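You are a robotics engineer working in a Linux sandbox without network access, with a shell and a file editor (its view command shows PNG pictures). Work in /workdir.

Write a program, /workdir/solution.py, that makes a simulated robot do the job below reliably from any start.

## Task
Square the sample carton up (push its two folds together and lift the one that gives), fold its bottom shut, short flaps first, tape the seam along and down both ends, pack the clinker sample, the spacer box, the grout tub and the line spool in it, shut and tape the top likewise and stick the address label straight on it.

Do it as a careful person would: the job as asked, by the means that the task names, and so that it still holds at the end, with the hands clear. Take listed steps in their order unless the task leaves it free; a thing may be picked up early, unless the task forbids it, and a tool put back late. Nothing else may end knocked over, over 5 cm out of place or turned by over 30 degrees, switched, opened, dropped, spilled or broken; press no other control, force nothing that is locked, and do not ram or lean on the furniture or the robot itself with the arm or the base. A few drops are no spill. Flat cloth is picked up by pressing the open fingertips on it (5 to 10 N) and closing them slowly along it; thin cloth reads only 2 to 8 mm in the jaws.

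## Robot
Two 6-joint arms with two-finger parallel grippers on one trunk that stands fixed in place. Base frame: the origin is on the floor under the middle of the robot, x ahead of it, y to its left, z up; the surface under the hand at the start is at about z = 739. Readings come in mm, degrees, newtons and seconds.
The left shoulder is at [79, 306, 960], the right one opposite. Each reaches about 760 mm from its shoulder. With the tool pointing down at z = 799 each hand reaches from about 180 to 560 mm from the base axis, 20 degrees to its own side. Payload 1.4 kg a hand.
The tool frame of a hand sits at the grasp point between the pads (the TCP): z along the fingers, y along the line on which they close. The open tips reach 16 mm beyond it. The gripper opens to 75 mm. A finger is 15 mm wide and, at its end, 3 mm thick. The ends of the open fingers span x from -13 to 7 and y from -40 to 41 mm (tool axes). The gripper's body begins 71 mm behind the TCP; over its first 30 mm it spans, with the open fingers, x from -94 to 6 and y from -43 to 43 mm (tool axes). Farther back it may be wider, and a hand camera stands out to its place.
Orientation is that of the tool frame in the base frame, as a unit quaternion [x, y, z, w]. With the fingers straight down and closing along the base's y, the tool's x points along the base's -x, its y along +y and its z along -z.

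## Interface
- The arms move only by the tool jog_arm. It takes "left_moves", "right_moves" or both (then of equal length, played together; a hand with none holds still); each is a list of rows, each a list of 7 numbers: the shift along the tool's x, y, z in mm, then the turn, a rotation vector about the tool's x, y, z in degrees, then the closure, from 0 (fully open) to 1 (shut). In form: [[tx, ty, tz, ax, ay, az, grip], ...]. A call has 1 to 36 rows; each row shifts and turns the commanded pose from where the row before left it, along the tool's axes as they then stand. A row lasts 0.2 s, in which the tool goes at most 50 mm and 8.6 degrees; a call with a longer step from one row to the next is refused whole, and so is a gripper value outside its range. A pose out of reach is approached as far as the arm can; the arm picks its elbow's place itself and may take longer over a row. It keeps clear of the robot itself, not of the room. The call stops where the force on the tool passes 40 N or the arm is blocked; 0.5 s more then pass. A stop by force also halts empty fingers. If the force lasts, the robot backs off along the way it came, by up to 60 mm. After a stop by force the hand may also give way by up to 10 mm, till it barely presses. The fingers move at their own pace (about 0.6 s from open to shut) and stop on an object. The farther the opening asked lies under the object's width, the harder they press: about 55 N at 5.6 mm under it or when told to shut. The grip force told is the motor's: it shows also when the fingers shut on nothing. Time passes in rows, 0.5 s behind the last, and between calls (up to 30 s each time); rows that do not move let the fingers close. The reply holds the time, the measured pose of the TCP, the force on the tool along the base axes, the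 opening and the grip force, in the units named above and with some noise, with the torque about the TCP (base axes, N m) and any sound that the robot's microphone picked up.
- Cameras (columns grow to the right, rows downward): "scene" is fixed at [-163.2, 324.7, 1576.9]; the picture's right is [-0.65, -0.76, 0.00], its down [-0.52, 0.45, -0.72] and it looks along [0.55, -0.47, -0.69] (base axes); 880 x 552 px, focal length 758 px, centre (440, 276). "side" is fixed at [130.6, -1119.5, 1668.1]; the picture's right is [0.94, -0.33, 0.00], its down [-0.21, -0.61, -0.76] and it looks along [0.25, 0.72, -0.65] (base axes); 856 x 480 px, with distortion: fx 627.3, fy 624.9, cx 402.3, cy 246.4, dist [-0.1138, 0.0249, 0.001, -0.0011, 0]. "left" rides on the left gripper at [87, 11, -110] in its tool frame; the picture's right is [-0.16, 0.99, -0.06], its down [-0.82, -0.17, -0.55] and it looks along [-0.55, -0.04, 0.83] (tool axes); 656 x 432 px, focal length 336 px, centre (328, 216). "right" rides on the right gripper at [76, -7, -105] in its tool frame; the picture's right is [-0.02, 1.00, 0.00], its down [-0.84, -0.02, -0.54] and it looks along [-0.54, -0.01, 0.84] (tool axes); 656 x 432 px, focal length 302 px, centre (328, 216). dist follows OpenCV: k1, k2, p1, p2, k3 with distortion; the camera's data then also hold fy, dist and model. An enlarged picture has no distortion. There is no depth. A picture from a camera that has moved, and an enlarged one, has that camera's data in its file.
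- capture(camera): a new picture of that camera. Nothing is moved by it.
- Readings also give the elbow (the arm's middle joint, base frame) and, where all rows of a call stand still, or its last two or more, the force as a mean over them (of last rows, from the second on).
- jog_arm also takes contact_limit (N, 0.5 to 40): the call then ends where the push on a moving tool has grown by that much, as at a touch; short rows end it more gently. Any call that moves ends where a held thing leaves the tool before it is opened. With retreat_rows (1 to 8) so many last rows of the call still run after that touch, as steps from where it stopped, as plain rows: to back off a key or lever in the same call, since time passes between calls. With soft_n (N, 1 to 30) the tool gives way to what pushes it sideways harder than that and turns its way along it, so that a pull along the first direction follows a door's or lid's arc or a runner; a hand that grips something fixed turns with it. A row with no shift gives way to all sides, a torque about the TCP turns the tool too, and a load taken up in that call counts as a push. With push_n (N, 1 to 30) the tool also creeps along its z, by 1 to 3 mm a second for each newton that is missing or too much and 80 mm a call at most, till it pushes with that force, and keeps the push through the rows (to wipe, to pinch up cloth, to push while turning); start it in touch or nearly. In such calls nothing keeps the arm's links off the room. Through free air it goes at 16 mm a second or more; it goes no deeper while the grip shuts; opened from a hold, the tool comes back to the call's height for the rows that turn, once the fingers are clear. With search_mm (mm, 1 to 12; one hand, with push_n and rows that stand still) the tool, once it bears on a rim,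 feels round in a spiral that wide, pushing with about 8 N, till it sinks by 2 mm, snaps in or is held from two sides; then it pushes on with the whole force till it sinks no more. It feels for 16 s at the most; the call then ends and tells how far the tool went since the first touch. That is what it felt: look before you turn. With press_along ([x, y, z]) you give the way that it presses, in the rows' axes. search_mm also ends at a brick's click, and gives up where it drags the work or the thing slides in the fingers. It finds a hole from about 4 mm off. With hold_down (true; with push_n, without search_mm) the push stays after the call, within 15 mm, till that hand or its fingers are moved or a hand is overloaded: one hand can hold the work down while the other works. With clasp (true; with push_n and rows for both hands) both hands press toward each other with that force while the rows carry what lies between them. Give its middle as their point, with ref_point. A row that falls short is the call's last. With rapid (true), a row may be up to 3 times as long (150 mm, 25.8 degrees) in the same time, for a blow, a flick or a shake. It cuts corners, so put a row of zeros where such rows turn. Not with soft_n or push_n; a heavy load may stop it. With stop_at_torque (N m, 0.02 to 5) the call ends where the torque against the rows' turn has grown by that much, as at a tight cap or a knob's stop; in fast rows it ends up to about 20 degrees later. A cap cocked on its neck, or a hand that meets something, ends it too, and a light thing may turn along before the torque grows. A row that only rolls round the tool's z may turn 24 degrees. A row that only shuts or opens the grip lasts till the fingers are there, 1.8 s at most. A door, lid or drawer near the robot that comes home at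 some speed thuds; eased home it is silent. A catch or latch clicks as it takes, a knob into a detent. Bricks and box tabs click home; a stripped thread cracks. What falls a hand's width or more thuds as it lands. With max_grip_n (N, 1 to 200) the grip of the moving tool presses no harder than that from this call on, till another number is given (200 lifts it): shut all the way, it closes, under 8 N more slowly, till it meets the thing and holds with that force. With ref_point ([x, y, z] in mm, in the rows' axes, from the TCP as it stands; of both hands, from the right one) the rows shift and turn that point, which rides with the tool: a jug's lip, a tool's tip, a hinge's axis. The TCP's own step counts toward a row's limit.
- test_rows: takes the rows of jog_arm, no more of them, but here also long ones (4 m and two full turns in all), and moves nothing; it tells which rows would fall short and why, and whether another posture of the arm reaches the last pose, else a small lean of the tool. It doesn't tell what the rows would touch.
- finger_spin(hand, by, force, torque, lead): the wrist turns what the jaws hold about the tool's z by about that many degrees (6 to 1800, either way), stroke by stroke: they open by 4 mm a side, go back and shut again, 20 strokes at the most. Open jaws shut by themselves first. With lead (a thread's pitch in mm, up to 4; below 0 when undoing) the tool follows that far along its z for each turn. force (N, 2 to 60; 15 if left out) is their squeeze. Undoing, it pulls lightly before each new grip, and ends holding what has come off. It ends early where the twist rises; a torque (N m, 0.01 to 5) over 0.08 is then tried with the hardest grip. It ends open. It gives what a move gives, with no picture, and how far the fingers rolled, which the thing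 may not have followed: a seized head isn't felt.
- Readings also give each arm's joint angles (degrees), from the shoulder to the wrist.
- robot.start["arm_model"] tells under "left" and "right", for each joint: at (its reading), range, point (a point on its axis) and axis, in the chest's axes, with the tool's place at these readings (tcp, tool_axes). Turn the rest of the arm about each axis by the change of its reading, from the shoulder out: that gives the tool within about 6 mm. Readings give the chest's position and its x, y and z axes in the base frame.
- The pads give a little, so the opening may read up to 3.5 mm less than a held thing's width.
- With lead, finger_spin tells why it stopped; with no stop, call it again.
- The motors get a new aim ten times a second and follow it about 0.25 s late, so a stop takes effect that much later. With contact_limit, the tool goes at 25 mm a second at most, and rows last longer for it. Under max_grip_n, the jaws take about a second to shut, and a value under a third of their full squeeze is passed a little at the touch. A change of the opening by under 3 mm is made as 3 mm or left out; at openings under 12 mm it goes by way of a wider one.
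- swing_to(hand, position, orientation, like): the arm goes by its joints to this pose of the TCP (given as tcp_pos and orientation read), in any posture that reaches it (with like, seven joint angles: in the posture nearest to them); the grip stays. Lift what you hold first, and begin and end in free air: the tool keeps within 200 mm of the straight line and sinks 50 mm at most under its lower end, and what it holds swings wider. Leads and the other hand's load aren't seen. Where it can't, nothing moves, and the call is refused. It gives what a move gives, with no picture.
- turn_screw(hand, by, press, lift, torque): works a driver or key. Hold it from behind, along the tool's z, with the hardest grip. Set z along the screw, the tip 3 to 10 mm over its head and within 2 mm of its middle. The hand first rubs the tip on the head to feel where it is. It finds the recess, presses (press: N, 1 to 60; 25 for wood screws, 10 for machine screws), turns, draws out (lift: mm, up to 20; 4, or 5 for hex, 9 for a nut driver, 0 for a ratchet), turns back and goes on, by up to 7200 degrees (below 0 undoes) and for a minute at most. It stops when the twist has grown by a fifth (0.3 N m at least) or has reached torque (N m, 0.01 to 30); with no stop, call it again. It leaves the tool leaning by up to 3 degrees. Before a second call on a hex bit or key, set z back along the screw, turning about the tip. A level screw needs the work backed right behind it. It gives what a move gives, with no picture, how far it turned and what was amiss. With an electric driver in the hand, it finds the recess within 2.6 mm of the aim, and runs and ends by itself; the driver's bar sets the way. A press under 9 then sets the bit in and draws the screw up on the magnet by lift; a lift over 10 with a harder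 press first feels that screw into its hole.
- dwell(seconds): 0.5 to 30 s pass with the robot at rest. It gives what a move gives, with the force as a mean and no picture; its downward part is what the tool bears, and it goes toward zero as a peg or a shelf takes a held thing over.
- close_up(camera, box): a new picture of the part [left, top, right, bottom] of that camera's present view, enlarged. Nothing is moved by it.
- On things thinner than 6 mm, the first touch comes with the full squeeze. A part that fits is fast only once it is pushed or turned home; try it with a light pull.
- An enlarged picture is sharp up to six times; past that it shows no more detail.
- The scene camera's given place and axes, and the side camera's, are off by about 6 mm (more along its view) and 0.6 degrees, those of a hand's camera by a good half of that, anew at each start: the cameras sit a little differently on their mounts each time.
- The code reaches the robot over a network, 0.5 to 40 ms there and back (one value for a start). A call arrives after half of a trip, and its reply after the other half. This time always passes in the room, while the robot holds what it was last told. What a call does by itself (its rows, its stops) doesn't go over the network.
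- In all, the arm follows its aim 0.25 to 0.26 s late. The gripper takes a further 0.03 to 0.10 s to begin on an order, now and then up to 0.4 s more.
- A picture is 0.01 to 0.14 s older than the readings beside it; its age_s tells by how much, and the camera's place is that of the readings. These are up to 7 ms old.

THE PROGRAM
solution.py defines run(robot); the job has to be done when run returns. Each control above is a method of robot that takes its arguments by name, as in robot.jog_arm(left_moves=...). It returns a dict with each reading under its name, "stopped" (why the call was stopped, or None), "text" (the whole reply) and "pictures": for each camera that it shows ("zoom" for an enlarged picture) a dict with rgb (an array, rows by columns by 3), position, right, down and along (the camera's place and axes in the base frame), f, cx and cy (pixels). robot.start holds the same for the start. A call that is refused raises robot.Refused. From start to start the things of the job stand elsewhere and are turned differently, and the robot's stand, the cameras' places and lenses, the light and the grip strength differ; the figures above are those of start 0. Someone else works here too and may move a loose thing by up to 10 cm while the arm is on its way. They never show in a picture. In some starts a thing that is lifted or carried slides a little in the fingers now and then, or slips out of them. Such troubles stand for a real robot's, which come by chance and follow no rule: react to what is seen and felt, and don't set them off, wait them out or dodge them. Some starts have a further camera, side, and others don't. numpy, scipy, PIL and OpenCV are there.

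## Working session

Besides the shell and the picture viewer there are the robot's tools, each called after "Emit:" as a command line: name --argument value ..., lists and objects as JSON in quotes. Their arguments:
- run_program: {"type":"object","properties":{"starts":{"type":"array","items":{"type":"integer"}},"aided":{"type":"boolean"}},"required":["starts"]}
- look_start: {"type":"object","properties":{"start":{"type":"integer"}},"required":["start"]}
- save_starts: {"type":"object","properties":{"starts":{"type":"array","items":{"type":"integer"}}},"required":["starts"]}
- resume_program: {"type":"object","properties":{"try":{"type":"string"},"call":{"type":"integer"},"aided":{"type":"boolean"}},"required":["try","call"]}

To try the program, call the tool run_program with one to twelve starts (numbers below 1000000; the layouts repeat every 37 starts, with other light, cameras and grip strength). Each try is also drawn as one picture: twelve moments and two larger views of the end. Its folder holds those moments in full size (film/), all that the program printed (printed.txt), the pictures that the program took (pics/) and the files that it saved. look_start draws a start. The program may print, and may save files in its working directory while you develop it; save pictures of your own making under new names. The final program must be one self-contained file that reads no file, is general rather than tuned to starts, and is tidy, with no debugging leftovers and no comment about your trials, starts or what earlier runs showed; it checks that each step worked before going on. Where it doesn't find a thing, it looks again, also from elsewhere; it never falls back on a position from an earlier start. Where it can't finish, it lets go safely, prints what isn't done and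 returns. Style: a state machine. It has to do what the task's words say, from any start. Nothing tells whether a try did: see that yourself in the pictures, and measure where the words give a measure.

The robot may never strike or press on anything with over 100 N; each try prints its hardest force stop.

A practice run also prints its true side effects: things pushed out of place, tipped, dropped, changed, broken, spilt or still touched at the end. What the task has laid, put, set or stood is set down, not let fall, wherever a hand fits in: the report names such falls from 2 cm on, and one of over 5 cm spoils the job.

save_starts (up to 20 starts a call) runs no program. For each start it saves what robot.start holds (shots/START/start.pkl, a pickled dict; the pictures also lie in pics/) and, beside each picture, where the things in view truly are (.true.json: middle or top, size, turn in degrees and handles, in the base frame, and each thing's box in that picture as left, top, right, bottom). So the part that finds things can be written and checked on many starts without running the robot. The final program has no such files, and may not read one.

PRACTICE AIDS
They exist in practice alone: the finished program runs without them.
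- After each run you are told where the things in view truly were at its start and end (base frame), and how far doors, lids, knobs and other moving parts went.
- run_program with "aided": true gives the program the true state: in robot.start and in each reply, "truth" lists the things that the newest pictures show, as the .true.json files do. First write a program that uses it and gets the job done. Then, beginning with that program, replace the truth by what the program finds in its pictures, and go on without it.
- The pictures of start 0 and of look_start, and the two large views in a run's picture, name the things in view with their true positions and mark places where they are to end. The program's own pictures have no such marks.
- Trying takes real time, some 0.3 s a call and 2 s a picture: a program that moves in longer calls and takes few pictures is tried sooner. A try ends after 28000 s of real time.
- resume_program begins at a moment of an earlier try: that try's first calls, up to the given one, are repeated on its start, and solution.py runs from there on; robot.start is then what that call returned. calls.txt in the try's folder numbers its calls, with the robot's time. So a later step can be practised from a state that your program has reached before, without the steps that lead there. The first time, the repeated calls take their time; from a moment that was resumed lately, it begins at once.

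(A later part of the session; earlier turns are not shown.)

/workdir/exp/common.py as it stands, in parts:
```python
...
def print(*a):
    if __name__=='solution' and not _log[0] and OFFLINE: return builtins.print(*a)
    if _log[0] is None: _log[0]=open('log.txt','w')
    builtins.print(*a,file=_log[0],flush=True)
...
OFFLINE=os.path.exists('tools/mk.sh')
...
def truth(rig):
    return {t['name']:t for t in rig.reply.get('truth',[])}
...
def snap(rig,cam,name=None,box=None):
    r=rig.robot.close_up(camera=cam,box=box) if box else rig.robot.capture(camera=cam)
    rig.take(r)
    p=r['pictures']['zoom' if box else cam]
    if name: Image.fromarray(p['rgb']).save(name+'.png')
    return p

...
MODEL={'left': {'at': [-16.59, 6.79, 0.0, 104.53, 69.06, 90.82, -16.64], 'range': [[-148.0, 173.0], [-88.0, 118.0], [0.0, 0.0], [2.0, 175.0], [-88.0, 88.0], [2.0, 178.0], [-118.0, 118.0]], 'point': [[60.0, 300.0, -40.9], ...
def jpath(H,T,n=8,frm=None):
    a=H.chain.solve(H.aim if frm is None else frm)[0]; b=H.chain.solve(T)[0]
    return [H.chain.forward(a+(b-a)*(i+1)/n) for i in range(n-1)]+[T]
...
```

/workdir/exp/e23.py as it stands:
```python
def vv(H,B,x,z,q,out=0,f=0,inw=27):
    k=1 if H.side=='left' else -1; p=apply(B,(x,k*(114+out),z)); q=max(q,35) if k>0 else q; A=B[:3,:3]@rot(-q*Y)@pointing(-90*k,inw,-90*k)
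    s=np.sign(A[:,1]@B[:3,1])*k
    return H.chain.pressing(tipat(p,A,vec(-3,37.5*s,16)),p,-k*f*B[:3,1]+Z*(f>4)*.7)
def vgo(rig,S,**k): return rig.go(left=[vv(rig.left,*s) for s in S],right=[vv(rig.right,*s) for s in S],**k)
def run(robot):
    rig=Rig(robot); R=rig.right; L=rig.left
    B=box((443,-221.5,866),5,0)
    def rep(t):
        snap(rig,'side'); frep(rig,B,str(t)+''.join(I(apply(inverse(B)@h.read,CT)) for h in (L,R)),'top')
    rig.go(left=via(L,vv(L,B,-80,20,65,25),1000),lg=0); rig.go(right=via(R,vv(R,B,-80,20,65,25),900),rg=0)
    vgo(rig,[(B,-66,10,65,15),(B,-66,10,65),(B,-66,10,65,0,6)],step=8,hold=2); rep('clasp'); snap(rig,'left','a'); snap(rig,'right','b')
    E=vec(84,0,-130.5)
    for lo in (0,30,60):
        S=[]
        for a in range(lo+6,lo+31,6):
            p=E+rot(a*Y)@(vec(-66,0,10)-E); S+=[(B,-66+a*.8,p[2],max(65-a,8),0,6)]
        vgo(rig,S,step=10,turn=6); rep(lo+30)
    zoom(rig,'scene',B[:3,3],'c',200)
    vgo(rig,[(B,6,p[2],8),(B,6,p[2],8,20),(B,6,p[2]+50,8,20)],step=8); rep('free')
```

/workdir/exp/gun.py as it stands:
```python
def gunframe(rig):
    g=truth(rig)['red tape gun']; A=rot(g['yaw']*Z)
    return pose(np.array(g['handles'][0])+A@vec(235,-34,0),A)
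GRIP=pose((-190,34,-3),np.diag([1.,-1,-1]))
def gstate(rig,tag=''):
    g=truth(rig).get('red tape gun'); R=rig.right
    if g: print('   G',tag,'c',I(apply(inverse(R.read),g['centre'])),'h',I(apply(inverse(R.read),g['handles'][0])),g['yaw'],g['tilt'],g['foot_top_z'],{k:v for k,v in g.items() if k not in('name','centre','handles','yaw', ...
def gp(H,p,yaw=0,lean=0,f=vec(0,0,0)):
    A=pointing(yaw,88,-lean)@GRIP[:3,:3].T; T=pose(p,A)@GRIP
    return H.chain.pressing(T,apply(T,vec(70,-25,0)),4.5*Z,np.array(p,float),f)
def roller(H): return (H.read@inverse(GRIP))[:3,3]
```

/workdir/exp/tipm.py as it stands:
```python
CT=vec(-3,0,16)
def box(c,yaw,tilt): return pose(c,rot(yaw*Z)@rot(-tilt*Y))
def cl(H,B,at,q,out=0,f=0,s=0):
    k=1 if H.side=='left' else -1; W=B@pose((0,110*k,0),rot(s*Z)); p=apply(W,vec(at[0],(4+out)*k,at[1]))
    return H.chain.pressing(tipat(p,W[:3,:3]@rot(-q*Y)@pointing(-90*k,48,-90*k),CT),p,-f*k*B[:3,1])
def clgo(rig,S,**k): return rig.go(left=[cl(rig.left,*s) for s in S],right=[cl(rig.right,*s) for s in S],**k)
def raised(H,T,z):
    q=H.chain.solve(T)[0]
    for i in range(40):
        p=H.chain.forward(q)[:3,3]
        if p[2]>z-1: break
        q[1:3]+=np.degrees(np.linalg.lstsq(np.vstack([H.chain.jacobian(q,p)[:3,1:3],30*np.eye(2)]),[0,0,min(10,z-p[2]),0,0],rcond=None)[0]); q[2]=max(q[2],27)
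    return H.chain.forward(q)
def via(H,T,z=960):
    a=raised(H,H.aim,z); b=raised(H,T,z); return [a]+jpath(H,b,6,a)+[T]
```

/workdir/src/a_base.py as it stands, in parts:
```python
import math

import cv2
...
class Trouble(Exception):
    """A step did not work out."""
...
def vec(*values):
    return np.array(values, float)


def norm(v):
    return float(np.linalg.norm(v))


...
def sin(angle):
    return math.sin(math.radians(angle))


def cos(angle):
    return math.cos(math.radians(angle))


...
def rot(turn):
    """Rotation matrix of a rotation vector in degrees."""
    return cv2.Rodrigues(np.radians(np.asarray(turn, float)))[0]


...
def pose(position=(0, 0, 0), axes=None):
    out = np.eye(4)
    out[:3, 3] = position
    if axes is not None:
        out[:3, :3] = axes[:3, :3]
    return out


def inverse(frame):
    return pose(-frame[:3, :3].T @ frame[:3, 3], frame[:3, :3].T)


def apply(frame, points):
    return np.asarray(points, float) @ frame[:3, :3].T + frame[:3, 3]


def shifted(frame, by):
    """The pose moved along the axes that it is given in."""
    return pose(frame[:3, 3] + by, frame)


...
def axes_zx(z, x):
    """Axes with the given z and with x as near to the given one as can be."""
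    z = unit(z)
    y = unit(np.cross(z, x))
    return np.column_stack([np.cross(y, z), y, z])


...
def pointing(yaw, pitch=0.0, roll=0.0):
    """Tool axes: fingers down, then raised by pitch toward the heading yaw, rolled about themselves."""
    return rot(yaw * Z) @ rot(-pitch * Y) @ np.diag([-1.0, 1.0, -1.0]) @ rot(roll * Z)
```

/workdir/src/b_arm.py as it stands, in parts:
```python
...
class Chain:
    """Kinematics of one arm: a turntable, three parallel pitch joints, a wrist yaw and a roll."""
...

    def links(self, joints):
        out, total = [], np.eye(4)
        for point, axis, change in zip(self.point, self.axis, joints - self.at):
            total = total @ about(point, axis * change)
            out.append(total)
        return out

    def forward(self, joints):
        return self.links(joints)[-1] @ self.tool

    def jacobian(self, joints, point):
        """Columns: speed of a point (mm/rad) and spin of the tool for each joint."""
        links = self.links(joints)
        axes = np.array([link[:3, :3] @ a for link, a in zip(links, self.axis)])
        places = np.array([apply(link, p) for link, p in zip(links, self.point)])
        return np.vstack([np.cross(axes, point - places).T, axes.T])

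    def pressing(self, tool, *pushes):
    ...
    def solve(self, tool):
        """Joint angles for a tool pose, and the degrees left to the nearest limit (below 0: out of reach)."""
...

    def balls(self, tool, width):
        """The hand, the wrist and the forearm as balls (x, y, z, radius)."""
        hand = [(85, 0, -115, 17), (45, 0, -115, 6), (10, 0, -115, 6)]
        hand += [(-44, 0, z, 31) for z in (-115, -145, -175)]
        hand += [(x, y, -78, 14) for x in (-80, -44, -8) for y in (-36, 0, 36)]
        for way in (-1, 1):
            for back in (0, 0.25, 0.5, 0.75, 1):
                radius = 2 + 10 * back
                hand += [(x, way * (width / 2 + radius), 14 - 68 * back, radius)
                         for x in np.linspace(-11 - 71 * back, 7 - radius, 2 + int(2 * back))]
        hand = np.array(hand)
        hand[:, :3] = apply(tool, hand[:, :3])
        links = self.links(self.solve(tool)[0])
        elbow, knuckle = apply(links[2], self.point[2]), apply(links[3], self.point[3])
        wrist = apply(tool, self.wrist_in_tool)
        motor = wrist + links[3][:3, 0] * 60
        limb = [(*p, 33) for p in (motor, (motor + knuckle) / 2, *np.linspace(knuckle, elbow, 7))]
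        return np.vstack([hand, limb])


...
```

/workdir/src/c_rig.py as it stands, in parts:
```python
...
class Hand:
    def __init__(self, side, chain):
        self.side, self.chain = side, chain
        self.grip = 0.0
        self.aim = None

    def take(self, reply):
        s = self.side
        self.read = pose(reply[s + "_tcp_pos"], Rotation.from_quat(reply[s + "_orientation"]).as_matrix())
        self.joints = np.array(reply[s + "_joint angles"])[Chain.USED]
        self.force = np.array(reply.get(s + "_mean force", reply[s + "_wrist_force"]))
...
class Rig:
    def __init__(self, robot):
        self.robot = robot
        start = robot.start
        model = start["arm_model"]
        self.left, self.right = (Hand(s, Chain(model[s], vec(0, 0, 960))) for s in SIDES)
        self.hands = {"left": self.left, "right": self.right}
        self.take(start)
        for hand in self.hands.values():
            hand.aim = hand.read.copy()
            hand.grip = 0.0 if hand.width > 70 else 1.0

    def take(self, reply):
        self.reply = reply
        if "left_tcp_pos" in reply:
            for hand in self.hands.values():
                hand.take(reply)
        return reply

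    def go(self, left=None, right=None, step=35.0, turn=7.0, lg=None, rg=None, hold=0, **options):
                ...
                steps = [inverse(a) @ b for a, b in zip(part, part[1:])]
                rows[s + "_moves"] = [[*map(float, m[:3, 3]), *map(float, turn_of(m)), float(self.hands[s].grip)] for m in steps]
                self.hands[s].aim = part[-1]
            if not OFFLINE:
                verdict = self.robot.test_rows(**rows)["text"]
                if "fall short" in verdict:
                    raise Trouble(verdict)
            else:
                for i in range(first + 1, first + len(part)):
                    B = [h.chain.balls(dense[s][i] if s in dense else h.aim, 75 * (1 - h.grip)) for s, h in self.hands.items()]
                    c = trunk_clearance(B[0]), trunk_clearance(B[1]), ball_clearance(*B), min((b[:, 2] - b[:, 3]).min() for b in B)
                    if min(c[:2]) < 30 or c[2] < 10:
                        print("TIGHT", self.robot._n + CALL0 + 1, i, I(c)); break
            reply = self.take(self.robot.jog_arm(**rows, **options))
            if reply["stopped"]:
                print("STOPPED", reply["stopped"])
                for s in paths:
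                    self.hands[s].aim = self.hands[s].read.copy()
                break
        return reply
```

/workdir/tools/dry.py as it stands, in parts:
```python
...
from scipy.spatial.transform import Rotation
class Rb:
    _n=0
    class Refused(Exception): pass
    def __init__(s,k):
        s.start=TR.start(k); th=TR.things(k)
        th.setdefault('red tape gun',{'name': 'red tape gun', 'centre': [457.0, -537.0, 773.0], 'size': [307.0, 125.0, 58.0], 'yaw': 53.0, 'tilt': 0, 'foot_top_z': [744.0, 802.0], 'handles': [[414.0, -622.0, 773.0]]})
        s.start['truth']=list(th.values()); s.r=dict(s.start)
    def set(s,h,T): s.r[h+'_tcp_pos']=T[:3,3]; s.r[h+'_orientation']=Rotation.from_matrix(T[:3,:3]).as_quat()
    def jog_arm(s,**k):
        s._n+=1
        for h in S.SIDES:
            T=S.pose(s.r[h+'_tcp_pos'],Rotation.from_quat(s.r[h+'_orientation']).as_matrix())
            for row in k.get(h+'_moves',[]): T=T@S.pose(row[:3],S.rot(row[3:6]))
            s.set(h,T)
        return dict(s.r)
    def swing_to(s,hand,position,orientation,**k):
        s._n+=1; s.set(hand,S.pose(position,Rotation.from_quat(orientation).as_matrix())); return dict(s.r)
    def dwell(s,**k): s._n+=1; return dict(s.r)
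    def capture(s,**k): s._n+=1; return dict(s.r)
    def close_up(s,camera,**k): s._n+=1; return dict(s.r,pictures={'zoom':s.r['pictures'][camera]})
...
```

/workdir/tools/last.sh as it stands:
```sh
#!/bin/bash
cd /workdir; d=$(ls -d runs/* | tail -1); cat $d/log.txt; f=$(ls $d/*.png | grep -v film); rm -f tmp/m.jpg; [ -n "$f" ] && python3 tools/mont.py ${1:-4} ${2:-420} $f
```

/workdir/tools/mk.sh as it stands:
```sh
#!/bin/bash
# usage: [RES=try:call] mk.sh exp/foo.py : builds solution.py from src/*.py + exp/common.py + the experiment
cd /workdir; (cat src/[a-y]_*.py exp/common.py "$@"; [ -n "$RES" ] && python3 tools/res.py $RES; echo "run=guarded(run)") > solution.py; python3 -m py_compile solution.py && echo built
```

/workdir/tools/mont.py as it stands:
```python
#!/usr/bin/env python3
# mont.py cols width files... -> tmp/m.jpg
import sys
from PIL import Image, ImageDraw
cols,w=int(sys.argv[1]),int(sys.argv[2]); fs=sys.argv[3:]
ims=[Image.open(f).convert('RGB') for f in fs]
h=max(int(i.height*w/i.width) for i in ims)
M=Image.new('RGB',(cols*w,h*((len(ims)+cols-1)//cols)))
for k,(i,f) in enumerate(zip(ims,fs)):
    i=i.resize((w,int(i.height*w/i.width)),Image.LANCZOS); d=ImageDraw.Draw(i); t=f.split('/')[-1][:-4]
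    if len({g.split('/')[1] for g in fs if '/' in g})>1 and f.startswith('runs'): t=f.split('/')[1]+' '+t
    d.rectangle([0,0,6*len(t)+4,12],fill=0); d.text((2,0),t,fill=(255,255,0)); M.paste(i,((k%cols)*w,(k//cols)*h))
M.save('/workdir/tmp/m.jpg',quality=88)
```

View /workdir/tmp/m.jpg

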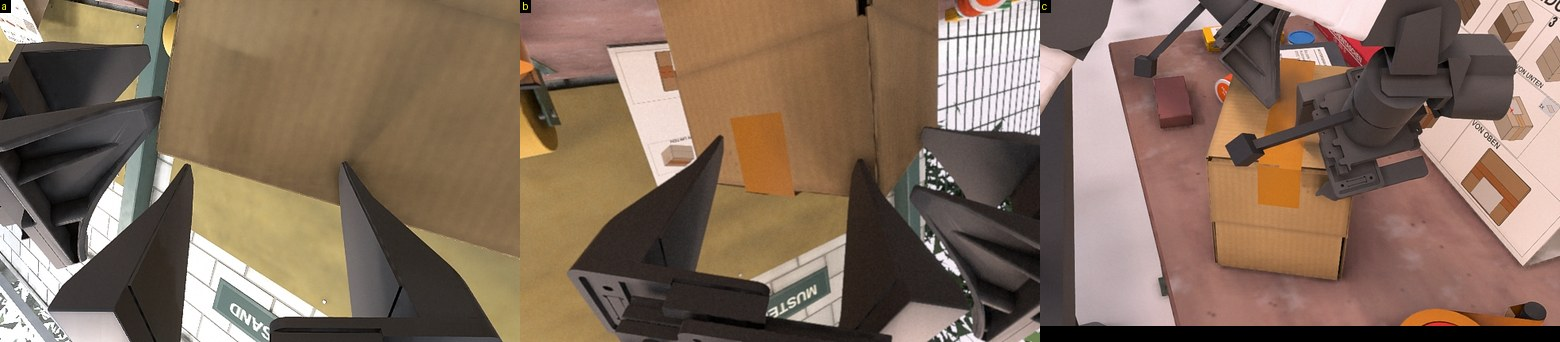

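```bash
cd /workdir && ls runs/049_start4/film; sed -n '348,356p' runs/049_start4/calls.txt; python3 tools/mont.py 4 400 $(ls runs/049_start4/film/*.png | head -4) && cp tmp/m.jpg tmp/m2.jpg
```

```text
00_397s.png
01_397s.png
02_418s.png
03_418s.png
04_418s.png
05_444s.png
06_444s.png
07_457s.png
08_457s.png
09_457s.png
10_461s.png
11_461s.png
348 437.7 s capture
349 437.8 s test_rows
350 443.7 s jog_arm
351 443.7 s test_rows
352 446.0 s jog_arm
353 446.1 s test_rows
354 449.2 s jog_arm
355 449.2 s capture
356 449.2 s capture
```

View /workdir/tmp/m2.jpg

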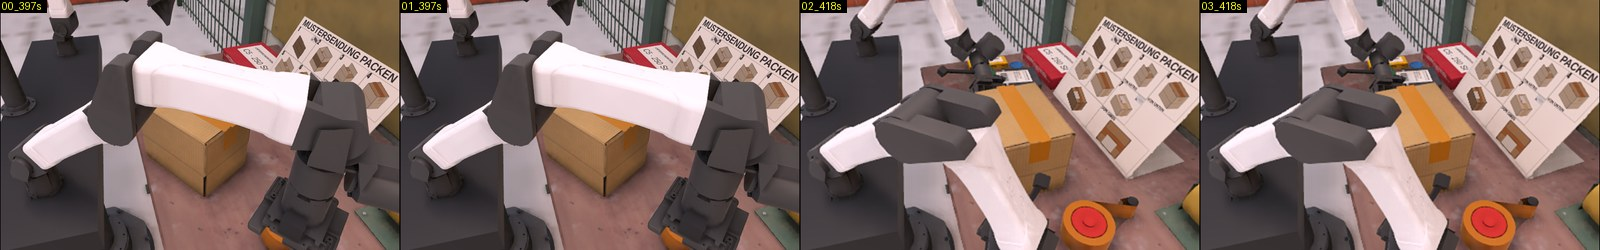

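```bash
cd /workdir && python3 - <<'E'
s=open('exp/e23.py').read()
a=s.index('    rig.go(left=via'); b=s.index('    vgo(rig,[(B,-66,10,65,15)')
s=s[:a]+'''    for H in (L,R):
        T=vv(H,B,-85,50,65,50); T0=shifted(H.aim,vec(0,40 if H is L else -40,70)); H.grip=0; rig.go(**{H.side:[T0]+jpath(H,T,8,T0)})
    rep('near')
'''+s[b:]
open('exp/e23.py','w').write(s)
E
RES=48:348 tools/mk.sh exp/sq.py exp/tipm.py exp/gun.py exp/fl.py exp/e23.py && python3 tools/dry.py 48:348 2>&1| grep -v flaps | tail -3
```

```text
built
  File "/workdir/solution.py", line 270, in go
    raise Trouble(f"the {s} hand cannot reach {tool[:3, 3].round()} {joints.round()} {spare:.1f}")
solution.Trouble: the right hand cannot reach [ 463. -408.  879.] [ -33.   55.   63.   91.   29. -104.] -2.6
```

Emit:
resume_program --try "048_start4" --call 348 --aided true

```text
start 4: the program ran to its end; ended at 444 s after 2 calls; force stops 0; side effects: none; picture: runs/050_start4/film.png
truly, at the start (base frame, mm): sample carton middle [358.0, -124.0, 737.0], turned -82.0 degrees; clinker sample middle [323.0, 127.0, 747.0], turned -91.0 degrees; sample carton inside top [314.0, -130.0, 818.0], turned -82.0 degrees; spacer box middle [471.0, 233.0, 753.0], turned 93.0 degrees; grout tub middle [590.0, 248.0, 753.0], turned -60.0 degrees; line spool middle [436.0, 146.0, 752.0], turned -93.0 degrees; address label middle [537.0, 104.0, 810.0], turned -95.0 degrees; sample carton left bottom flap middle [268.0, -107.0, 743.0], turned to 0.0 degrees (shut 90.0, open 0.0); sample carton left wall middle [354.0, -94.0, 743.0], turned to 2.0 degrees (shut 90.0, open 0.0); sample carton front bottom flap middle [268.0, -137.0, 737.0], turned to 0.0 degrees (shut 90.0, open 0.0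); sample carton left top flap middle [441.0, -82.0, 743.0], turned to 0.0 degrees (shut 90.0, open 0.0); sample carton front top flap middle [449.0, -112.0, 737.0], turned to 0.0 degrees (shut 90.0, open 0.0); sample carton back bottom flap middle [290.0, -295.0, 746.0], turned to 0.0 degrees (shut 90.0, open 0.0); sample carton back wall middle [380.0, -283.0, 746.0], turned to 178.0 degrees (shut 90.0, open 0.0); sample carton right bottom flap middle [298.0, -325.0, 739.0], turned to -0.0 degrees (shut 90.0, open 0.0); sample carton right wall middle [385.0, -313.0, 739.0], turned to 2.0 degrees (shut 90.0, open 0.0)
truly, at the end (base frame, mm): sample carton middle [362.0, -226.0, 866.0], turned -85.0 degrees; clinker sample middle [323.0, 127.0, 747.0], turned -91.0 degrees; sample carton inside top [443.0, -219.0, 911.0], turned -85.0 degrees; spacer box middle [471.0, 233.0, 753.0], turned 93.0 degrees; grout tub middle [590.0, 248.0, 753.0], turned -60.0 degrees; line spool middle [428.0, 117.0, 761.0], turned -54.0 degrees; address label middle [537.0, 105.0, 810.0], turned -96.0 degrees; sample carton right wall middle [453.0, -333.0, 866.0], turned to 88.2 degrees (shut 90.0, open 0.0); sample carton right top flap middle [453.0, -333.0, 779.0], turned to 0.3 degrees (shut 90.0, open 0.0); sample carton right bottom flap middle [451.0, -293.0, 913.0], turned to 89.9 degrees (shut 90.0, open 0.0); sample carton left wall middle [434.0, -110.0, 866.0], turned to 88.2 degrees (shut 90.0, open 0.0); sample carton left bottom flap middle [436.0, -151.0, 913.0], turned to 89.9 degrees (shut 90.0, open 0.0); red tape gun middle [518.0, -492.0, 764.0], turned 41.0 degrees; sample carton front bottom flap middle [402.0, -223.0, 917.0], turned to 90.2 degrees (shut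 90.0, open 0.0); sample carton back wall middle [525.0, -217.0, 866.0], turned to 91.8 degrees (shut 90.0, open 0.0); sample carton back bottom flap middle [485.0, -221.0, 917.0], turned to 90.2 degrees (shut 90.0, open 0.0)
truly, parts that move: sample carton left bottom flap turns from 90 (shut) to 0 (open) degrees: 0 at the start, 0 to 89.9 on the way, 89.9 at the end; sample carton left wall turns from 90 (shut) to 0 (open) degrees: 2 at the start, 2 to 88.2 on the way, 88.2 at the end; sample carton front bottom flap turns from 90 (shut) to 0 (open) degrees: 0 at the start, 0 to 90.2 on the way, 90.2 at the end; sample carton left top flap turns from 90 (shut) to 0 (open) degrees: 0 at the start, 0 to 0.1 on the way, 0.1 at the end; sample carton front top flap turns from 90 (shut) to 0 (open) degrees: 0 at the start, 0 to 0 on the way, 0 at the end; sample carton back bottom flap turns from 90 (shut) to 0 (open) degrees: 0 at the start, 0 to 90.2 on the way, 90.2 at the end; sample carton back wall turns from 90 (shut) to 0 (open) degrees: 178 at the start, 91.8 to 178 on the way, 91.8 at the end; sample carton right bottom flap turns from 90 (shut) to 0 (open) degrees: -0 at the start, -0 to 89.9 on the way, 89.9 at the end
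```

```bash
cd /workdir && tools/last.sh 3 520
```

```text
  File "solution.py", line 371, in run
    try: f(robot)
         ~^^^^^^^
  File "solution.py", line 473, in run
    T=vv(H,B,-85,50,65,50); T0=shifted(H.aim,vec(0,40 if H is L else -40,70)); H.grip=0; rig.go(**{H.side:[T0]+jpath(H,T,8,T0)})
                                                                                         ~~~~~~^^^^^^^^^^^^^^^^^^^^^^^^^^^^^^^^^
  File "solution.py", line 270, in go
    raise Trouble(f"the {s} hand cannot reach {tool[:3, 3].round()} {joints.round()} {spare:.1f}")
<run_path>.Trouble: the right hand cannot reach [ 463. -408.  879.] [ -33.   55.   63.   91.   29. -104.] -2.6
```

```bash
cd /workdir; for d in runs/04[1-9]* runs/050*; do echo $d $(stat -c %y $d/film.png | cut -c12-19) $(stat -c %y $d/solution.py | cut -c12-19) $(tail -1 $d/calls.txt); done; ls runs/049_start4; cat tools/cam.py tools/truth.py tools/tops.py
```

```text
runs/041_start4 00:00:00 08:30:15 233 306.5 s capture
runs/042_start4 00:00:00 08:33:23 259 326.3 s capture
runs/043_start4 00:00:00 08:37:54 299 372.9 s close_up
runs/044_start4 00:00:00 08:42:37 343 424.9 s close_up
runs/045_start4 00:00:00 08:45:47 345 425.8 s close_up
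runs/046_start4 00:00:00 08:47:43 428 507.7 s jog_arm
runs/047_start4 00:00:00 08:51:48 349 438.1 s close_up
runs/048_start4 00:00:00 08:54:00 349 437.7 s close_up
runs/049_start4 00:00:00 08:56:15 371 461.4 s capture
runs/050_start4 00:00:00 08:58:20 350 443.7 s jog_arm
a.png
b.png
c.png
calls.txt
film
film.png
joints.txt
log.txt
pics
printed.txt
solution.py
import numpy as np, cv2, json
from PIL import Image
def load(p):
    d=json.load(open(p.replace('.png','.json')))
    d={k:(np.array(v) if isinstance(v,list) else v) for k,v in d.items()}
    d['rgb']=np.array(Image.open(p).convert('RGB')); return d
def project(c,P):
    d=np.asarray(P,float)-c['position']
    z=d@c['along']; z=np.where(z>1,z,np.nan)
    x=d@c['right']/z; y=d@c['down']/z
    if 'dist' in c:
        k1,k2,p1,p2,k3=c['dist']; r=x*x+y*y; g=1+k1*r+k2*r*r+k3*r**3
        x,y=x*g+2*p1*x*y+p2*(r+2*x*x),y*g+p1*(r+2*y*y)+2*p2*x*y
    return np.stack([c['cx']+c['f']*x,c['cy']+c.get('fy',c['f'])*y],-1)
def ray(c,u):
    u=np.asarray(u,float)
    x=(u[...,0]-c['cx'])/c['f']; y=(u[...,1]-c['cy'])/c.get('fy',c['f'])
    if 'dist' in c:
        q=cv2.undistortPoints(np.stack([x,y],-1).reshape(-1,1,2),np.eye(3),np.array(c['dist'],float)).reshape(u.shape); x,y=q[...,0],q[...,1]
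    d=x[...,None]*c['right']+y[...,None]*c['down']+c['along']
    return d/np.linalg.norm(d,axis=-1,keepdims=True)
def onz(c,u,z):
    d=ray(c,u); return c['position']+d*((z-c['position'][2])/d[...,2])[...,None]
def top(c,z,x0=100,x1=900,y0=-900,y1=600,mm=2):
    xs=np.arange(x1,x0,-mm); ys=np.arange(y1,y0,-mm)
    X,Y=np.meshgrid(xs,ys,indexing='ij')
    u=np.nan_to_num(project(c,np.stack([X,Y,np.full(X.shape,z)],-1)),nan=-9).astype(np.float32)
    return cv2.remap(c['rgb'],u[...,0]-.5,u[...,1]-.5,cv2.INTER_LINEAR)
import json,glob,pickle
def things(s):
    out={}
    for f in sorted(glob.glob(f'/workdir/shots/{s}/pics/*.true.json')):
        for t in json.load(open(f))['things']:
            out.setdefault(t['name'],t)
    return out
def start(s):
    return pickle.load(open(f'/workdir/shots/{s}/start.pkl','rb'))
import sys; sys.path.insert(0,'/workdir/tools')
import truth as T, cam, numpy as np, cv2
from PIL import Image
ks=[int(a) for a in sys.argv[1:]]; mm=4; x0,x1,y0,y1=150,850,-850,450
def px(p): return (int((y1-p[1])/mm),int((x1-p[0])/mm))
ims=[]
for k in ks:
    th=T.things(k); z=min(t['foot_top_z'][0] for t in th.values() if 'foot_top_z' in t)
    A=[cam.top(cam.load(f'/workdir/shots/{k}/pics/000_{n}.png'),z,x0,x1,y0,y1,mm) for n in ('scene','side')]
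    def sc(a): h=cv2.cvtColor(a,cv2.COLOR_RGB2HSV).astype(float); return cv2.blur((h[...,1]*h[...,2]>5000)+.3*(h[...,2]>0),(31,31))
    s=[sc(a) for a in A]; i=int(s[1].mean()>s[0].mean())
    a=np.where((s[i]+.3>=s[1-i])[...,None],A[i],A[1-i]).copy()
    cv2.rectangle(a,px((350,-20)),px((510,-240)),(0,255,255),1)
    cv2.putText(a,str(k),(2,14),0,.5,(255,255,0),2); ims.append(cv2.copyMakeBorder(a,1,1,1,1,0,value=(255,255,255)))
while len(ims)%5: ims.append(ims[0]*0)
Image.fromarray(np.vstack([np.hstack(ims[i:i+5]) for i in range(0,len(ims),5)])).save('/workdir/tmp/m.jpg',quality=90)
```

```bash
cd /workdir && python3 tools/tops.py $(seq 0 19)
```

```text
(no output)
```

View /workdir/tmp/m.jpg

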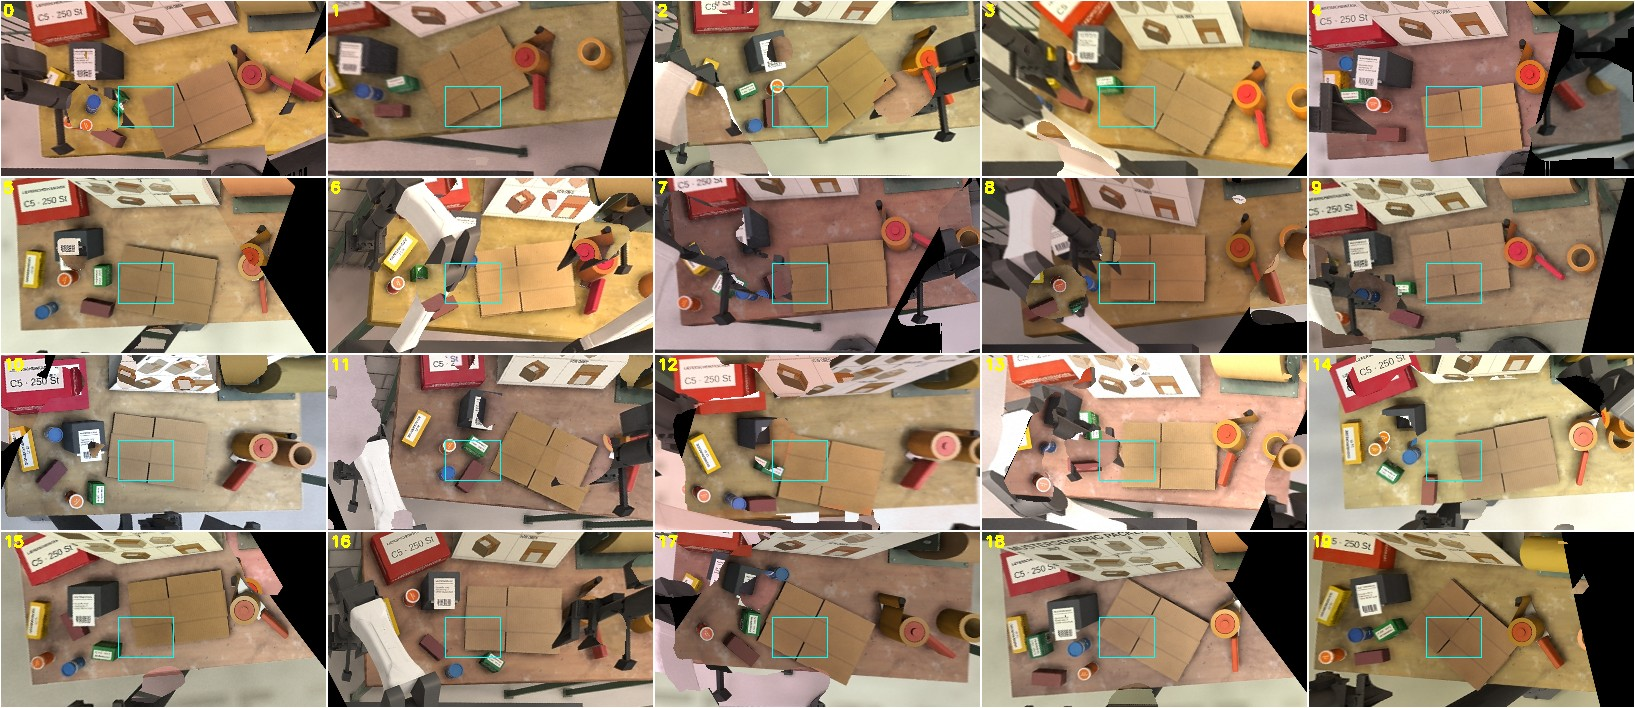

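```bash
cd /workdir
python3 - <<'E'
s=open('src/b_arm.py').read()
a=s.index('    def links(self'); b=s.index('    def jacobian')
s=s[:a]+'''    def links(self, joints):
        """The motion of each link from the reference posture, for one posture or a stack of them."""
        change = np.radians(np.asarray(joints) - self.at)
        out, total = [], np.eye(4)
        for k, (point, axis) in enumerate(zip(self.point, self.axis)):
            twist = np.zeros((4, 4))
            twist[:3, :3] = [[0, -axis[2], axis[1]], [axis[2], 0, -axis[0]], [-axis[1], axis[0], 0]]
            twist[:3, 3] = -twist[:3, :3] @ point
            angle = change[..., k, None, None]
            total = total @ (np.eye(4) + np.sin(angle) * twist + (1 - np.cos(angle)) * (twist @ twist))
            out.append(total)
        return out

    def forward(self, joints):
        return self.links(joints)[-1] @ self.tool

'''+s[b:]
a=s.index('    def balls(self')
s=s[:a]+'''    def balls(self, joints, hand):
        """The hand's balls (given in the tool frame), the wrist and the arm as balls in the base frame."""
        links = self.links(joints)
        motor = apply(self.tool, self.wrist_in_tool) + 60 * X
        parts = [(links[5] @ self.tool, hand),
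                 (links[3], string_of_balls(motor, self.point[3], 33, 3)),
                 (links[2], string_of_balls(self.point[3], self.point[2], 33, 8)),
                 (links[1], string_of_balls(self.point[2], (self.point[1] + self.point[2]) / 2, 45, 3))]
        return np.concatenate([carried(link, balls) for link, balls in parts], axis=-2)


def string_of_balls(start, end, radius, count):
    return np.array([(*p, radius) for p in np.linspace(start, end, count)])


def carried(frame, balls):
    """Balls (x, y, z, radius) moved by a pose or by each of a stack of poses."""
    centres = balls[:, :3] @ np.swapaxes(frame[..., :3, :3], -1, -2) + frame[..., None, :3, 3]
    return np.concatenate([centres, np.broadcast_to(balls[:, 3:], (*centres.shape[:-1], 1))], axis=-1)


@functools.lru_cache(maxsize=None)
def hand_balls(width):
    """Camera, motor, palm and fingers as balls in the tool frame."""
    balls = [(85, 0, -115, 17), (55, 0, -115, 6), (30, 0, -115, 6), (5, 0, -115, 6)]
    balls += [(-44, 0, z, 31) for z in (-115, -145, -175)]
    balls += [(x, y, -78, 14) for x in (-80, -44, -8) for y in (-36, 0, 36)]
    for way in (-1, 1):
        for back in (0, 0.25, 0.5, 0.75, 1):
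            radius = 2 + 10 * back
            balls += [(x, way * (width / 2 + radius), 14 - 68 * back, radius)
                      for x in np.linspace(-11 - 71 * back, 7 - radius, 2 + int(2 * back))]
    return np.array(balls, float)


class Block:
    """An obstacle: a box whose upright edges may be rounded."""

    def __init__(self, frame, size, rounding=0.0):
        self.frame, self.half, self.rounding = frame, np.asarray(size, float) / 2, rounding

    def distance(self, points):
        out = np.abs((points - self.frame[:3, 3]) @ self.frame[:3, :3]) - self.half
        x, y, z = out[..., 0] + self.rounding, out[..., 1] + self.rounding, out[..., 2]
        side = np.hypot(np.maximum(x, 0), np.maximum(y, 0)) + np.minimum(np.maximum(x, y), 0) - self.rounding
        return np.hypot(np.maximum(side, 0), np.maximum(z, 0)) + np.minimum(np.maximum(side, z), 0)


TRUNK = [Block(pose((-40, 0, 430)), (400, 1200, 860)),
         Block(pose((62, 300, 900)), (150, 150, 230), 75), Block(pose((62, -300, 900)), (150, 150, 230), 75)]


def block_clearance(balls, blocks):
    return np.min([(block.distance(balls[..., :3]) - balls[..., 3]).min(axis=-1) for block in blocks], axis=0)


def ball_clearance(balls, others):
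    a, b = balls[..., :3], others[:, :3]
    square = (a ** 2).sum(-1)[..., None] + (b ** 2).sum(-1) - 2 * a @ b.T
    return (np.sqrt(np.maximum(square, 0)) - balls[..., 3:] - others[:, 3]).min(axis=(-1, -2))


def route(chain, start, goal, clearance, margin=30.0):
    """Postures of a free way between two postures, by up to two stations; None where none is found."""
    lever = vec(7, 7, 6, 4, 3, 2)
    ends = clearance(np.array([start, goal])) - 2

    def length(a, b):
        return np.linalg.norm((a - b) * lever, axis=-1)

    def leg(a, b):
        return np.linspace(a, b, int(length(a, b) / 20) + 2)[1:]

    def free(postures):
        near = [room + 0.15 * length(postures, end) for room, end in zip(ends, (start, goal))]
        return clearance(postures) >= np.minimum(margin, np.minimum(*near))

    if free(leg(start, goal)).all():
        return leg(start, goal)
    random = np.random.default_rng(0)
    low, high = chain.range[:, 0] + 5, chain.range[:, 1] - 5
    low[2] = 28
    for count in (150, 700):
        stations = start + np.clip(random.uniform(-0.5, 1.5, (count, 1)), 0, 1) * (goal - start)
        stations += (random.normal(0, 20, (count, 6)) - vec(0, 12, 0, 0, 0, 0)) * random.uniform(0.2, 1.5, (count, 1))
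        stations = np.clip(stations, low, high)
        stations = stations[free(stations)]
        first = [s for s in stations if free(leg(start, s)).all()]
        last = [s for s in stations if free(leg(s, goal)).all()]
        pairs = sorted(itertools.product(first, last), key=lambda p: length(start, p[0]) + length(*p) + length(p[1], goal))
        for a, b in pairs[:60] + pairs[60::max(1, len(pairs) // 400)]:
            if free(leg(a, b)).all():
                return np.vstack([leg(start, a), leg(a, b), leg(b, goal)])
    return None
'''
open('src/b_arm.py','w').write(s)
s=open('src/a_base.py').read().replace('import math\n','import functools\nimport itertools\nimport math\n'); open('src/a_base.py','w').write(s)
s=open('src/c_rig.py').read()
a=s.index('            else:\n                for i in range(first'); b=s.index('            reply = self.take(self.robot.jog_arm')
s=s[:a]+s[b:]
s=s.replace("        self.take(start)\n","        self.blocks = {}\n        self.take(start)\n")
s=s.replace("        self.aim = None\n","        self.aim = None\n        self.load = np.zeros((0, 4))\n\n    def shape(self):\n        return np.vstack([hand_balls(round(max(self.width, 75 * (1 - self.grip)))), self.load])\n")
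s+='''
    def clearance(self, hand, joints):
        other = self.left if hand is self.right else self.right
        balls = hand.chain.balls(joints, hand.shape())
        return np.min([block_clearance(balls, self.blocks.values()), block_clearance(balls[..., :-3, :], TRUNK),
                       ball_clearance(balls, other.chain.balls(other.joints, other.shape()))], axis=0)

    def travel(self, hand, tool, grip=None):
        if grip is not None:
            hand.grip = grip
        way = route(hand.chain, hand.chain.solve(hand.aim)[0], hand.chain.solve(tool)[0], lambda q: self.clearance(hand, q))
        if way is None:
            raise Trouble("no free way")
        return self.go(**{hand.side: list(hand.chain.forward(way[:-1])) + [tool]})
'''
open('src/c_rig.py','w').write(s)
s=open('tools/dry.py').read()
s=s.replace("as_quat()\n","as_quat(); s.r[h+'_joint angles']=np.insert(CH[h].solve(T)[0],2,0)\n",1).replace("class Rb:","CH={h:S.Chain(S.MODEL[h],S.vec(0,0,960)) for h in S.SIDES}\nclass Rb:")
open('tools/dry.py','w').write(s)
s=open('exp/e23.py').read()
a=s.index('    for H in (L,R):'); b=s.index("    rep('near')")
s=s[:a]+'''    rig.blocks={'t':Block(pose((600,0,700)),(900,2000,200)),'b':Block(shifted(B,-38*Z),(168,228,185))}
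    for H in (L,R): rig.travel(H,vv(H,B,-85,30,65,30),0)
'''+s[b:]
open('exp/e23.py','w').write(s)
E
RES=48:348 tools/mk.sh exp/tipm.py exp/fl.py exp/e23.py && time python3 tools/dry.py 48:348 2>&1| grep -v flaps | tail -3
```

```text
built
dry ok
real	0m0.789s
user	0m0.889s
sys	0m0.064s
```

Emit:
resume_program --try "048_start4" --call 348 --aided true

```text
start 4: the program ran to its end; ended at 470 s after 26 calls; force stops 0; side effects: none; picture: runs/051_start4/film.png
truly, at the start (base frame, mm): sample carton middle [358.0, -124.0, 737.0], turned -82.0 degrees; clinker sample middle [323.0, 127.0, 747.0], turned -91.0 degrees; sample carton inside top [314.0, -130.0, 818.0], turned -82.0 degrees; spacer box middle [471.0, 233.0, 753.0], turned 93.0 degrees; grout tub middle [590.0, 248.0, 753.0], turned -60.0 degrees; line spool middle [436.0, 146.0, 752.0], turned -93.0 degrees; address label middle [537.0, 104.0, 810.0], turned -95.0 degrees; sample carton left bottom flap middle [268.0, -107.0, 743.0], turned to 0.0 degrees (shut 90.0, open 0.0); sample carton left wall middle [354.0, -94.0, 743.0], turned to 2.0 degrees (shut 90.0, open 0.0); sample carton front bottom flap middle [268.0, -137.0, 737.0], turned to 0.0 degrees (shut 90.0, open 0.0); sample carton left top flap middle [441.0, -82.0, 743.0], turned to 0.0 degrees (shut 90.0, open 0.0); sample carton front top flap middle [449.0, -112.0, 737.0], turned to 0.0 degrees (shut 90.0, open 0.0); sample carton back bottom flap middle [290.0, -295.0, 746.0], turned to 0.0 degrees (shut 90.0, open 0.0); sample carton back wall middle [380.0, -283.0, 746.0], turned to 178.0 degrees (shut 90.0, open 0.0); sample carton right bottom flap middle [298.0, -325.0, 739.0], turned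 to -0.0 degrees (shut 90.0, open 0.0); sample carton right wall middle [385.0, -313.0, 739.0], turned to 2.0 degrees (shut 90.0, open 0.0)
truly, at the end (base frame, mm): sample carton middle [443.0, -221.0, 900.0], turned -83.0 degrees; clinker sample middle [323.0, 127.0, 747.0], turned -91.0 degrees; spacer box middle [471.0, 233.0, 753.0], turned 93.0 degrees; grout tub middle [590.0, 248.0, 753.0], turned -60.0 degrees; line spool middle [428.0, 117.0, 761.0], turned -54.0 degrees; address label middle [537.0, 105.0, 810.0], turned -96.0 degrees; sample carton left wall middle [430.0, -112.0, 818.0], turned to 88.2 degrees (shut 90.0, open 0.0); sample carton front top flap middle [352.0, -232.0, 899.0], turned to 1.1 degrees (shut 90.0, open 0.0); sample carton right wall middle [456.0, -335.0, 818.0], turned to 88.2 degrees (shut 90.0, open 0.0); sample carton left top flap middle [343.0, -123.0, 818.0], turned to 0.1 degrees (shut 90.0, open 0.0); sample carton front bottom flap middle [493.0, -215.0, 860.0], turned to 90.1 degrees (shut 90.0, open 0.0); sample carton right bottom flap middle [498.0, -289.0, 817.0], turned to 89.9 degrees (shut 90.0, open 0.0); sample carton right top flap middle [369.0, -344.0, 819.0], turned to 0.6 degrees (shut 90.0, open 0.0); sample carton back bottom flap middle [493.0, -220.0, 777.0], turned to 90.2 degrees (shut 90.0, open 0.0); sample carton back wall middle [443.0, -226.0, 737.0], turned to 91.8 degrees (shut 90.0, open 0.0); sample carton back top flap middle [353.0, -237.0, 738.0], turned to 1.2 degrees (shut 90.0, open 0.0)
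truly, parts that move: sample carton left bottom flap turns from 90 (shut) to 0 (open) degrees: 0 at the start, 0 to 89.9 on the way, 89.9 at the end; sample carton left wall turns from 90 (shut) to 0 (open) degrees: 2 at the start, 2 to 88.2 on the way, 88.2 at the end; sample carton front bottom flap turns from 90 (shut) to 0 (open) degrees: 0 at the start, 0 to 90.2 on the way, 90.1 at the end; sample carton left top flap turns from 90 (shut) to 0 (open) degrees: 0 at the start, 0 to 0.1 on the way, 0.1 at the end; sample carton front top flap turns from 90 (shut) to 0 (open) degrees: 0 at the start, 0 to 1.1 on the way, 1.1 at the end; sample carton back bottom flap turns from 90 (shut) to 0 (open) degrees: 0 at the start, 0 to 90.2 on the way, 90.2 at the end; sample carton back wall turns from 90 (shut) to 0 (open) degrees: 178 at the start, 91.8 to 178 on the way, 91.8 at the end; sample carton right bottom flap turns from 90 (shut) to 0 (open) degrees: -0 at the start, -0 to 89.9 on the way, 89.9 at the end
```

```bash
cd /workdir && tools/last.sh 3 520
```

```text
355 near(-101 110 41)(-101 -110 38) W 88 flaps 0.0 0.0 1.0 nan lF(1 1 1) w75 rF(-1 0 -2) w75 d (1 0 0) (0 0 0)
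358 clasp(-82 77 24)(-82 -79 18) W 88 flaps 0.0 0.0 1.0 nan lF(0 7 0) w75 rF(0 -5 0) w75 d (1 -2 1) (0 0 0)
363 30(-51 76 87)(-54 -80 81) W 88 flaps 0.0 0.0 1.0 nan lF(-1 8 -1) w75 rF(-2 -4 -3) w75 d (10 -5 24) (0 30 0)
366 60(-26 77 92)(-23 -78 89) W 88 flaps 0.0 0.0 1.0 1.0 lF(1 6 -1) w75 rF(-3 -4 0) w75 d (13 -4 12) (0 54 0)
369 90(0 77 43)(0 -77 40) W 88 flaps 0.0 1.0 1.0 1.0 lF(3 4 0) w75 rF(-2 -5 0) w75 d (1 -1 -43) (0 88 2)
374 free(-4 99 79)(4 -100 87) W 88 flaps 0.0 1.0 1.0 1.0 lF(0 1 -2) w75 rF(1 0 0) w75 d (0 -2 -48) (-1 90 1)
```

```bash
cd /workdir
cat > exp/e24.py <<'E'
def look(rig,H,eye,at,name,grip=None):
    c=snap(rig,H.side) if not OFFLINE else None
    C=inverse(H.read)@pose(c['position'],np.column_stack([c['right'],c['down'],c['along']])) if c else pose((80,0,-108),np.array([[0,1,0],[-.84,0,-.54],[-.54,0,.84]]).T)
    C[:3,:3]=Rotation.from_matrix(C[:3,:3]).as_matrix()
    Ts=[pose(eye,axes_zx(np.array(at)-eye,X)@rot(r*Z))@inverse(C) for r in range(0,360,10)]
    def sc(T): q,s=H.chain.solve(T); return min(s,rig.clearance(H,q)/2,25)
    T=max(Ts,key=sc); print('look',round(sc(T))); rig.travel(H,T,grip); return snap(rig,H.side,name)
def run(robot):
    rig=Rig(robot); R=rig.right; L=rig.left
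    B=box((443,-223,818),7,-90)
    rig.blocks={'t':Block(pose((600,0,700)),(900,2000,160)),'b':Block(B@pose(-38*Z),(168,228,185)),'f':Block(pose((563,102,772)),(120,120,75))}
    rig.travel(R,pose((400,-450,980),pointing(-20,20,0)))
    look(rig,L,vec(400,110,900),(520,104,800),'a'); look(rig,L,vec(440,230,890),(500,104,800),'b'); print(truth(rig)['address label'])
E
RES=51:374 tools/mk.sh exp/tipm.py exp/fl.py exp/e24.py && time python3 tools/dry.py 51:374 2>&1| grep -v flaps | tail -4
```

```text
built
look -1
look 6
{'name': 'address label', 'centre': [537.0, 104.0, 810.0], 'size': [76.0, 114.0, 0.0], 'yaw': -95.0, 'tilt': 0, 'foot_top_z': [809.0, 811.0], 'box': [6, 293, 95, 351]}
dry ok
real	0m0.846s
user	0m0.929s
sys	0m0.078s
```

```bash
cd /workdir && sed -i 's/vec(400,110,900)/vec(420,110,950)/; s/vec(440,230,890)/vec(450,280,900)/; s/return snap(rig,H.side,name)/return snap(rig,H.side,name,[130,90,526,342])/' exp/e24.py; RES=51:374 tools/mk.sh exp/tipm.py exp/fl.py exp/e24.py && python3 tools/dry.py 51:374 2>&1| grep -v flaps | tail -4
```

```text
built
look 11
look 15
{'name': 'address label', 'centre': [537.0, 104.0, 810.0], 'size': [76.0, 114.0, 0.0], 'yaw': -95.0, 'tilt': 0, 'foot_top_z': [809.0, 811.0], 'box': [6, 293, 95, 351]}
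dry ok
```

Emit:
resume_program --try "051_start4" --call 374 --aided true

```text
start 4: the program ran to its end; ended at 487 s after 10 calls; force stops 0; side effects: none; picture: runs/052_start4/film.png
truly, at the start (base frame, mm): sample carton middle [358.0, -124.0, 737.0], turned -82.0 degrees; clinker sample middle [323.0, 127.0, 747.0], turned -91.0 degrees; sample carton inside top [314.0, -130.0, 818.0], turned -82.0 degrees; spacer box middle [471.0, 233.0, 753.0], turned 93.0 degrees; grout tub middle [590.0, 248.0, 753.0], turned -60.0 degrees; line spool middle [436.0, 146.0, 752.0], turned -93.0 degrees; address label middle [537.0, 104.0, 810.0], turned -95.0 degrees; sample carton left bottom flap middle [268.0, -107.0, 743.0], turned to 0.0 degrees (shut 90.0, open 0.0); sample carton left wall middle [354.0, -94.0, 743.0], turned to 2.0 degrees (shut 90.0, open 0.0); sample carton front bottom flap middle [268.0, -137.0, 737.0], turned to 0.0 degrees (shut 90.0, open 0.0); sample carton left top flap middle [441.0, -82.0, 743.0], turned to 0.0 degrees (shut 90.0, open 0.0); sample carton front top flap middle [449.0, -112.0, 737.0], turned to 0.0 degrees (shut 90.0, open 0.0); sample carton back bottom flap middle [290.0, -295.0, 746.0], turned to 0.0 degrees (shut 90.0, open 0.0); sample carton back wall middle [380.0, -283.0, 746.0], turned to 178.0 degrees (shut 90.0, open 0.0); sample carton right bottom flap middle [298.0, -325.0, 739.0], turned to -0.0 degrees (shut 90.0, open 0.0); sample carton right wall middle [385.0, -313.0, 739.0], turned to 2.0 degrees (shut 90.0, open 0.0)
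truly, at the end (base frame, mm): sample carton middle [443.0, -221.0, 900.0], turned -83.0 degrees; clinker sample middle [323.0, 127.0, 747.0], turned -91.0 degrees; spacer box middle [471.0, 233.0, 753.0], turned 93.0 degrees; grout tub middle [590.0, 248.0, 753.0], turned -60.0 degrees; line spool middle [428.0, 117.0, 761.0], turned -54.0 degrees; address label middle [537.0, 105.0, 810.0], turned -96.0 degrees; label feeder middle [563.0, 102.0, 772.0], turned -96.0 degrees; sample carton right top flap middle [369.0, -344.0, 819.0], turned to 0.6 degrees (shut 90.0, open 0.0); crayon pack middle [492.0, 327.0, 746.0], turned 0.0 degrees; sample carton right wall middle [456.0, -335.0, 818.0], turned to 88.2 degrees (shut 90.0, open 0.0); sample carton front top flap middle [352.0, -232.0, 899.0], turned to 1.1 degrees (shut 90.0, open 0.0); sample carton right bottom flap middle [498.0, -289.0, 817.0], turned to 89.9 degrees (shut 90.0, open 0.0); red tape gun middle [518.0, -492.0, 764.0], turned 41.0 degrees; sample carton left wall middle [430.0, -112.0, 818.0], turned to 88.2 degrees (shut 90.0, open 0.0); pouch pack middle [758.0, 239.0, 758.0], turned -84.0 degrees; sample carton left bottom flap middle [481.0, -147.0, 820.0], turned to 89.9 degrees (shut 90.0, open 0.0)
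truly, parts that move: sample carton left bottom flap turns from 90 (shut) to 0 (open) degrees: 0 at the start, 0 to 89.9 on the way, 89.9 at the end; sample carton left wall turns from 90 (shut) to 0 (open) degrees: 2 at the start, 2 to 88.2 on the way, 88.2 at the end; sample carton front bottom flap turns from 90 (shut) to 0 (open) degrees: 0 at the start, 0 to 90.2 on the way, 90.1 at the end; sample carton left top flap turns from 90 (shut) to 0 (open) degrees: 0 at the start, 0 to 0.1 on the way, 0.1 at the end; sample carton front top flap turns from 90 (shut) to 0 (open) degrees: 0 at the start, 0 to 1.1 on the way, 1.1 at the end; sample carton back bottom flap turns from 90 (shut) to 0 (open) degrees: 0 at the start, 0 to 90.2 on the way, 90.2 at the end; sample carton back wall turns from 90 (shut) to 0 (open) degrees: 178 at the start, 91.8 to 178 on the way, 91.8 at the end; sample carton right bottom flap turns from 90 (shut) to 0 (open) degrees: -0 at the start, -0 to 89.9 on the way, 89.9 at the end
```

```bash
cd /workdir && tools/last.sh 2 600
```

```text
look 9
look 16
{'name': 'address label', 'centre': [537.0, 105.0, 810.0], 'size': [76.0, 114.0, 0.0], 'yaw': -96.0, 'tilt': 0, 'foot_top_z': [809.0, 811.0]}
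```

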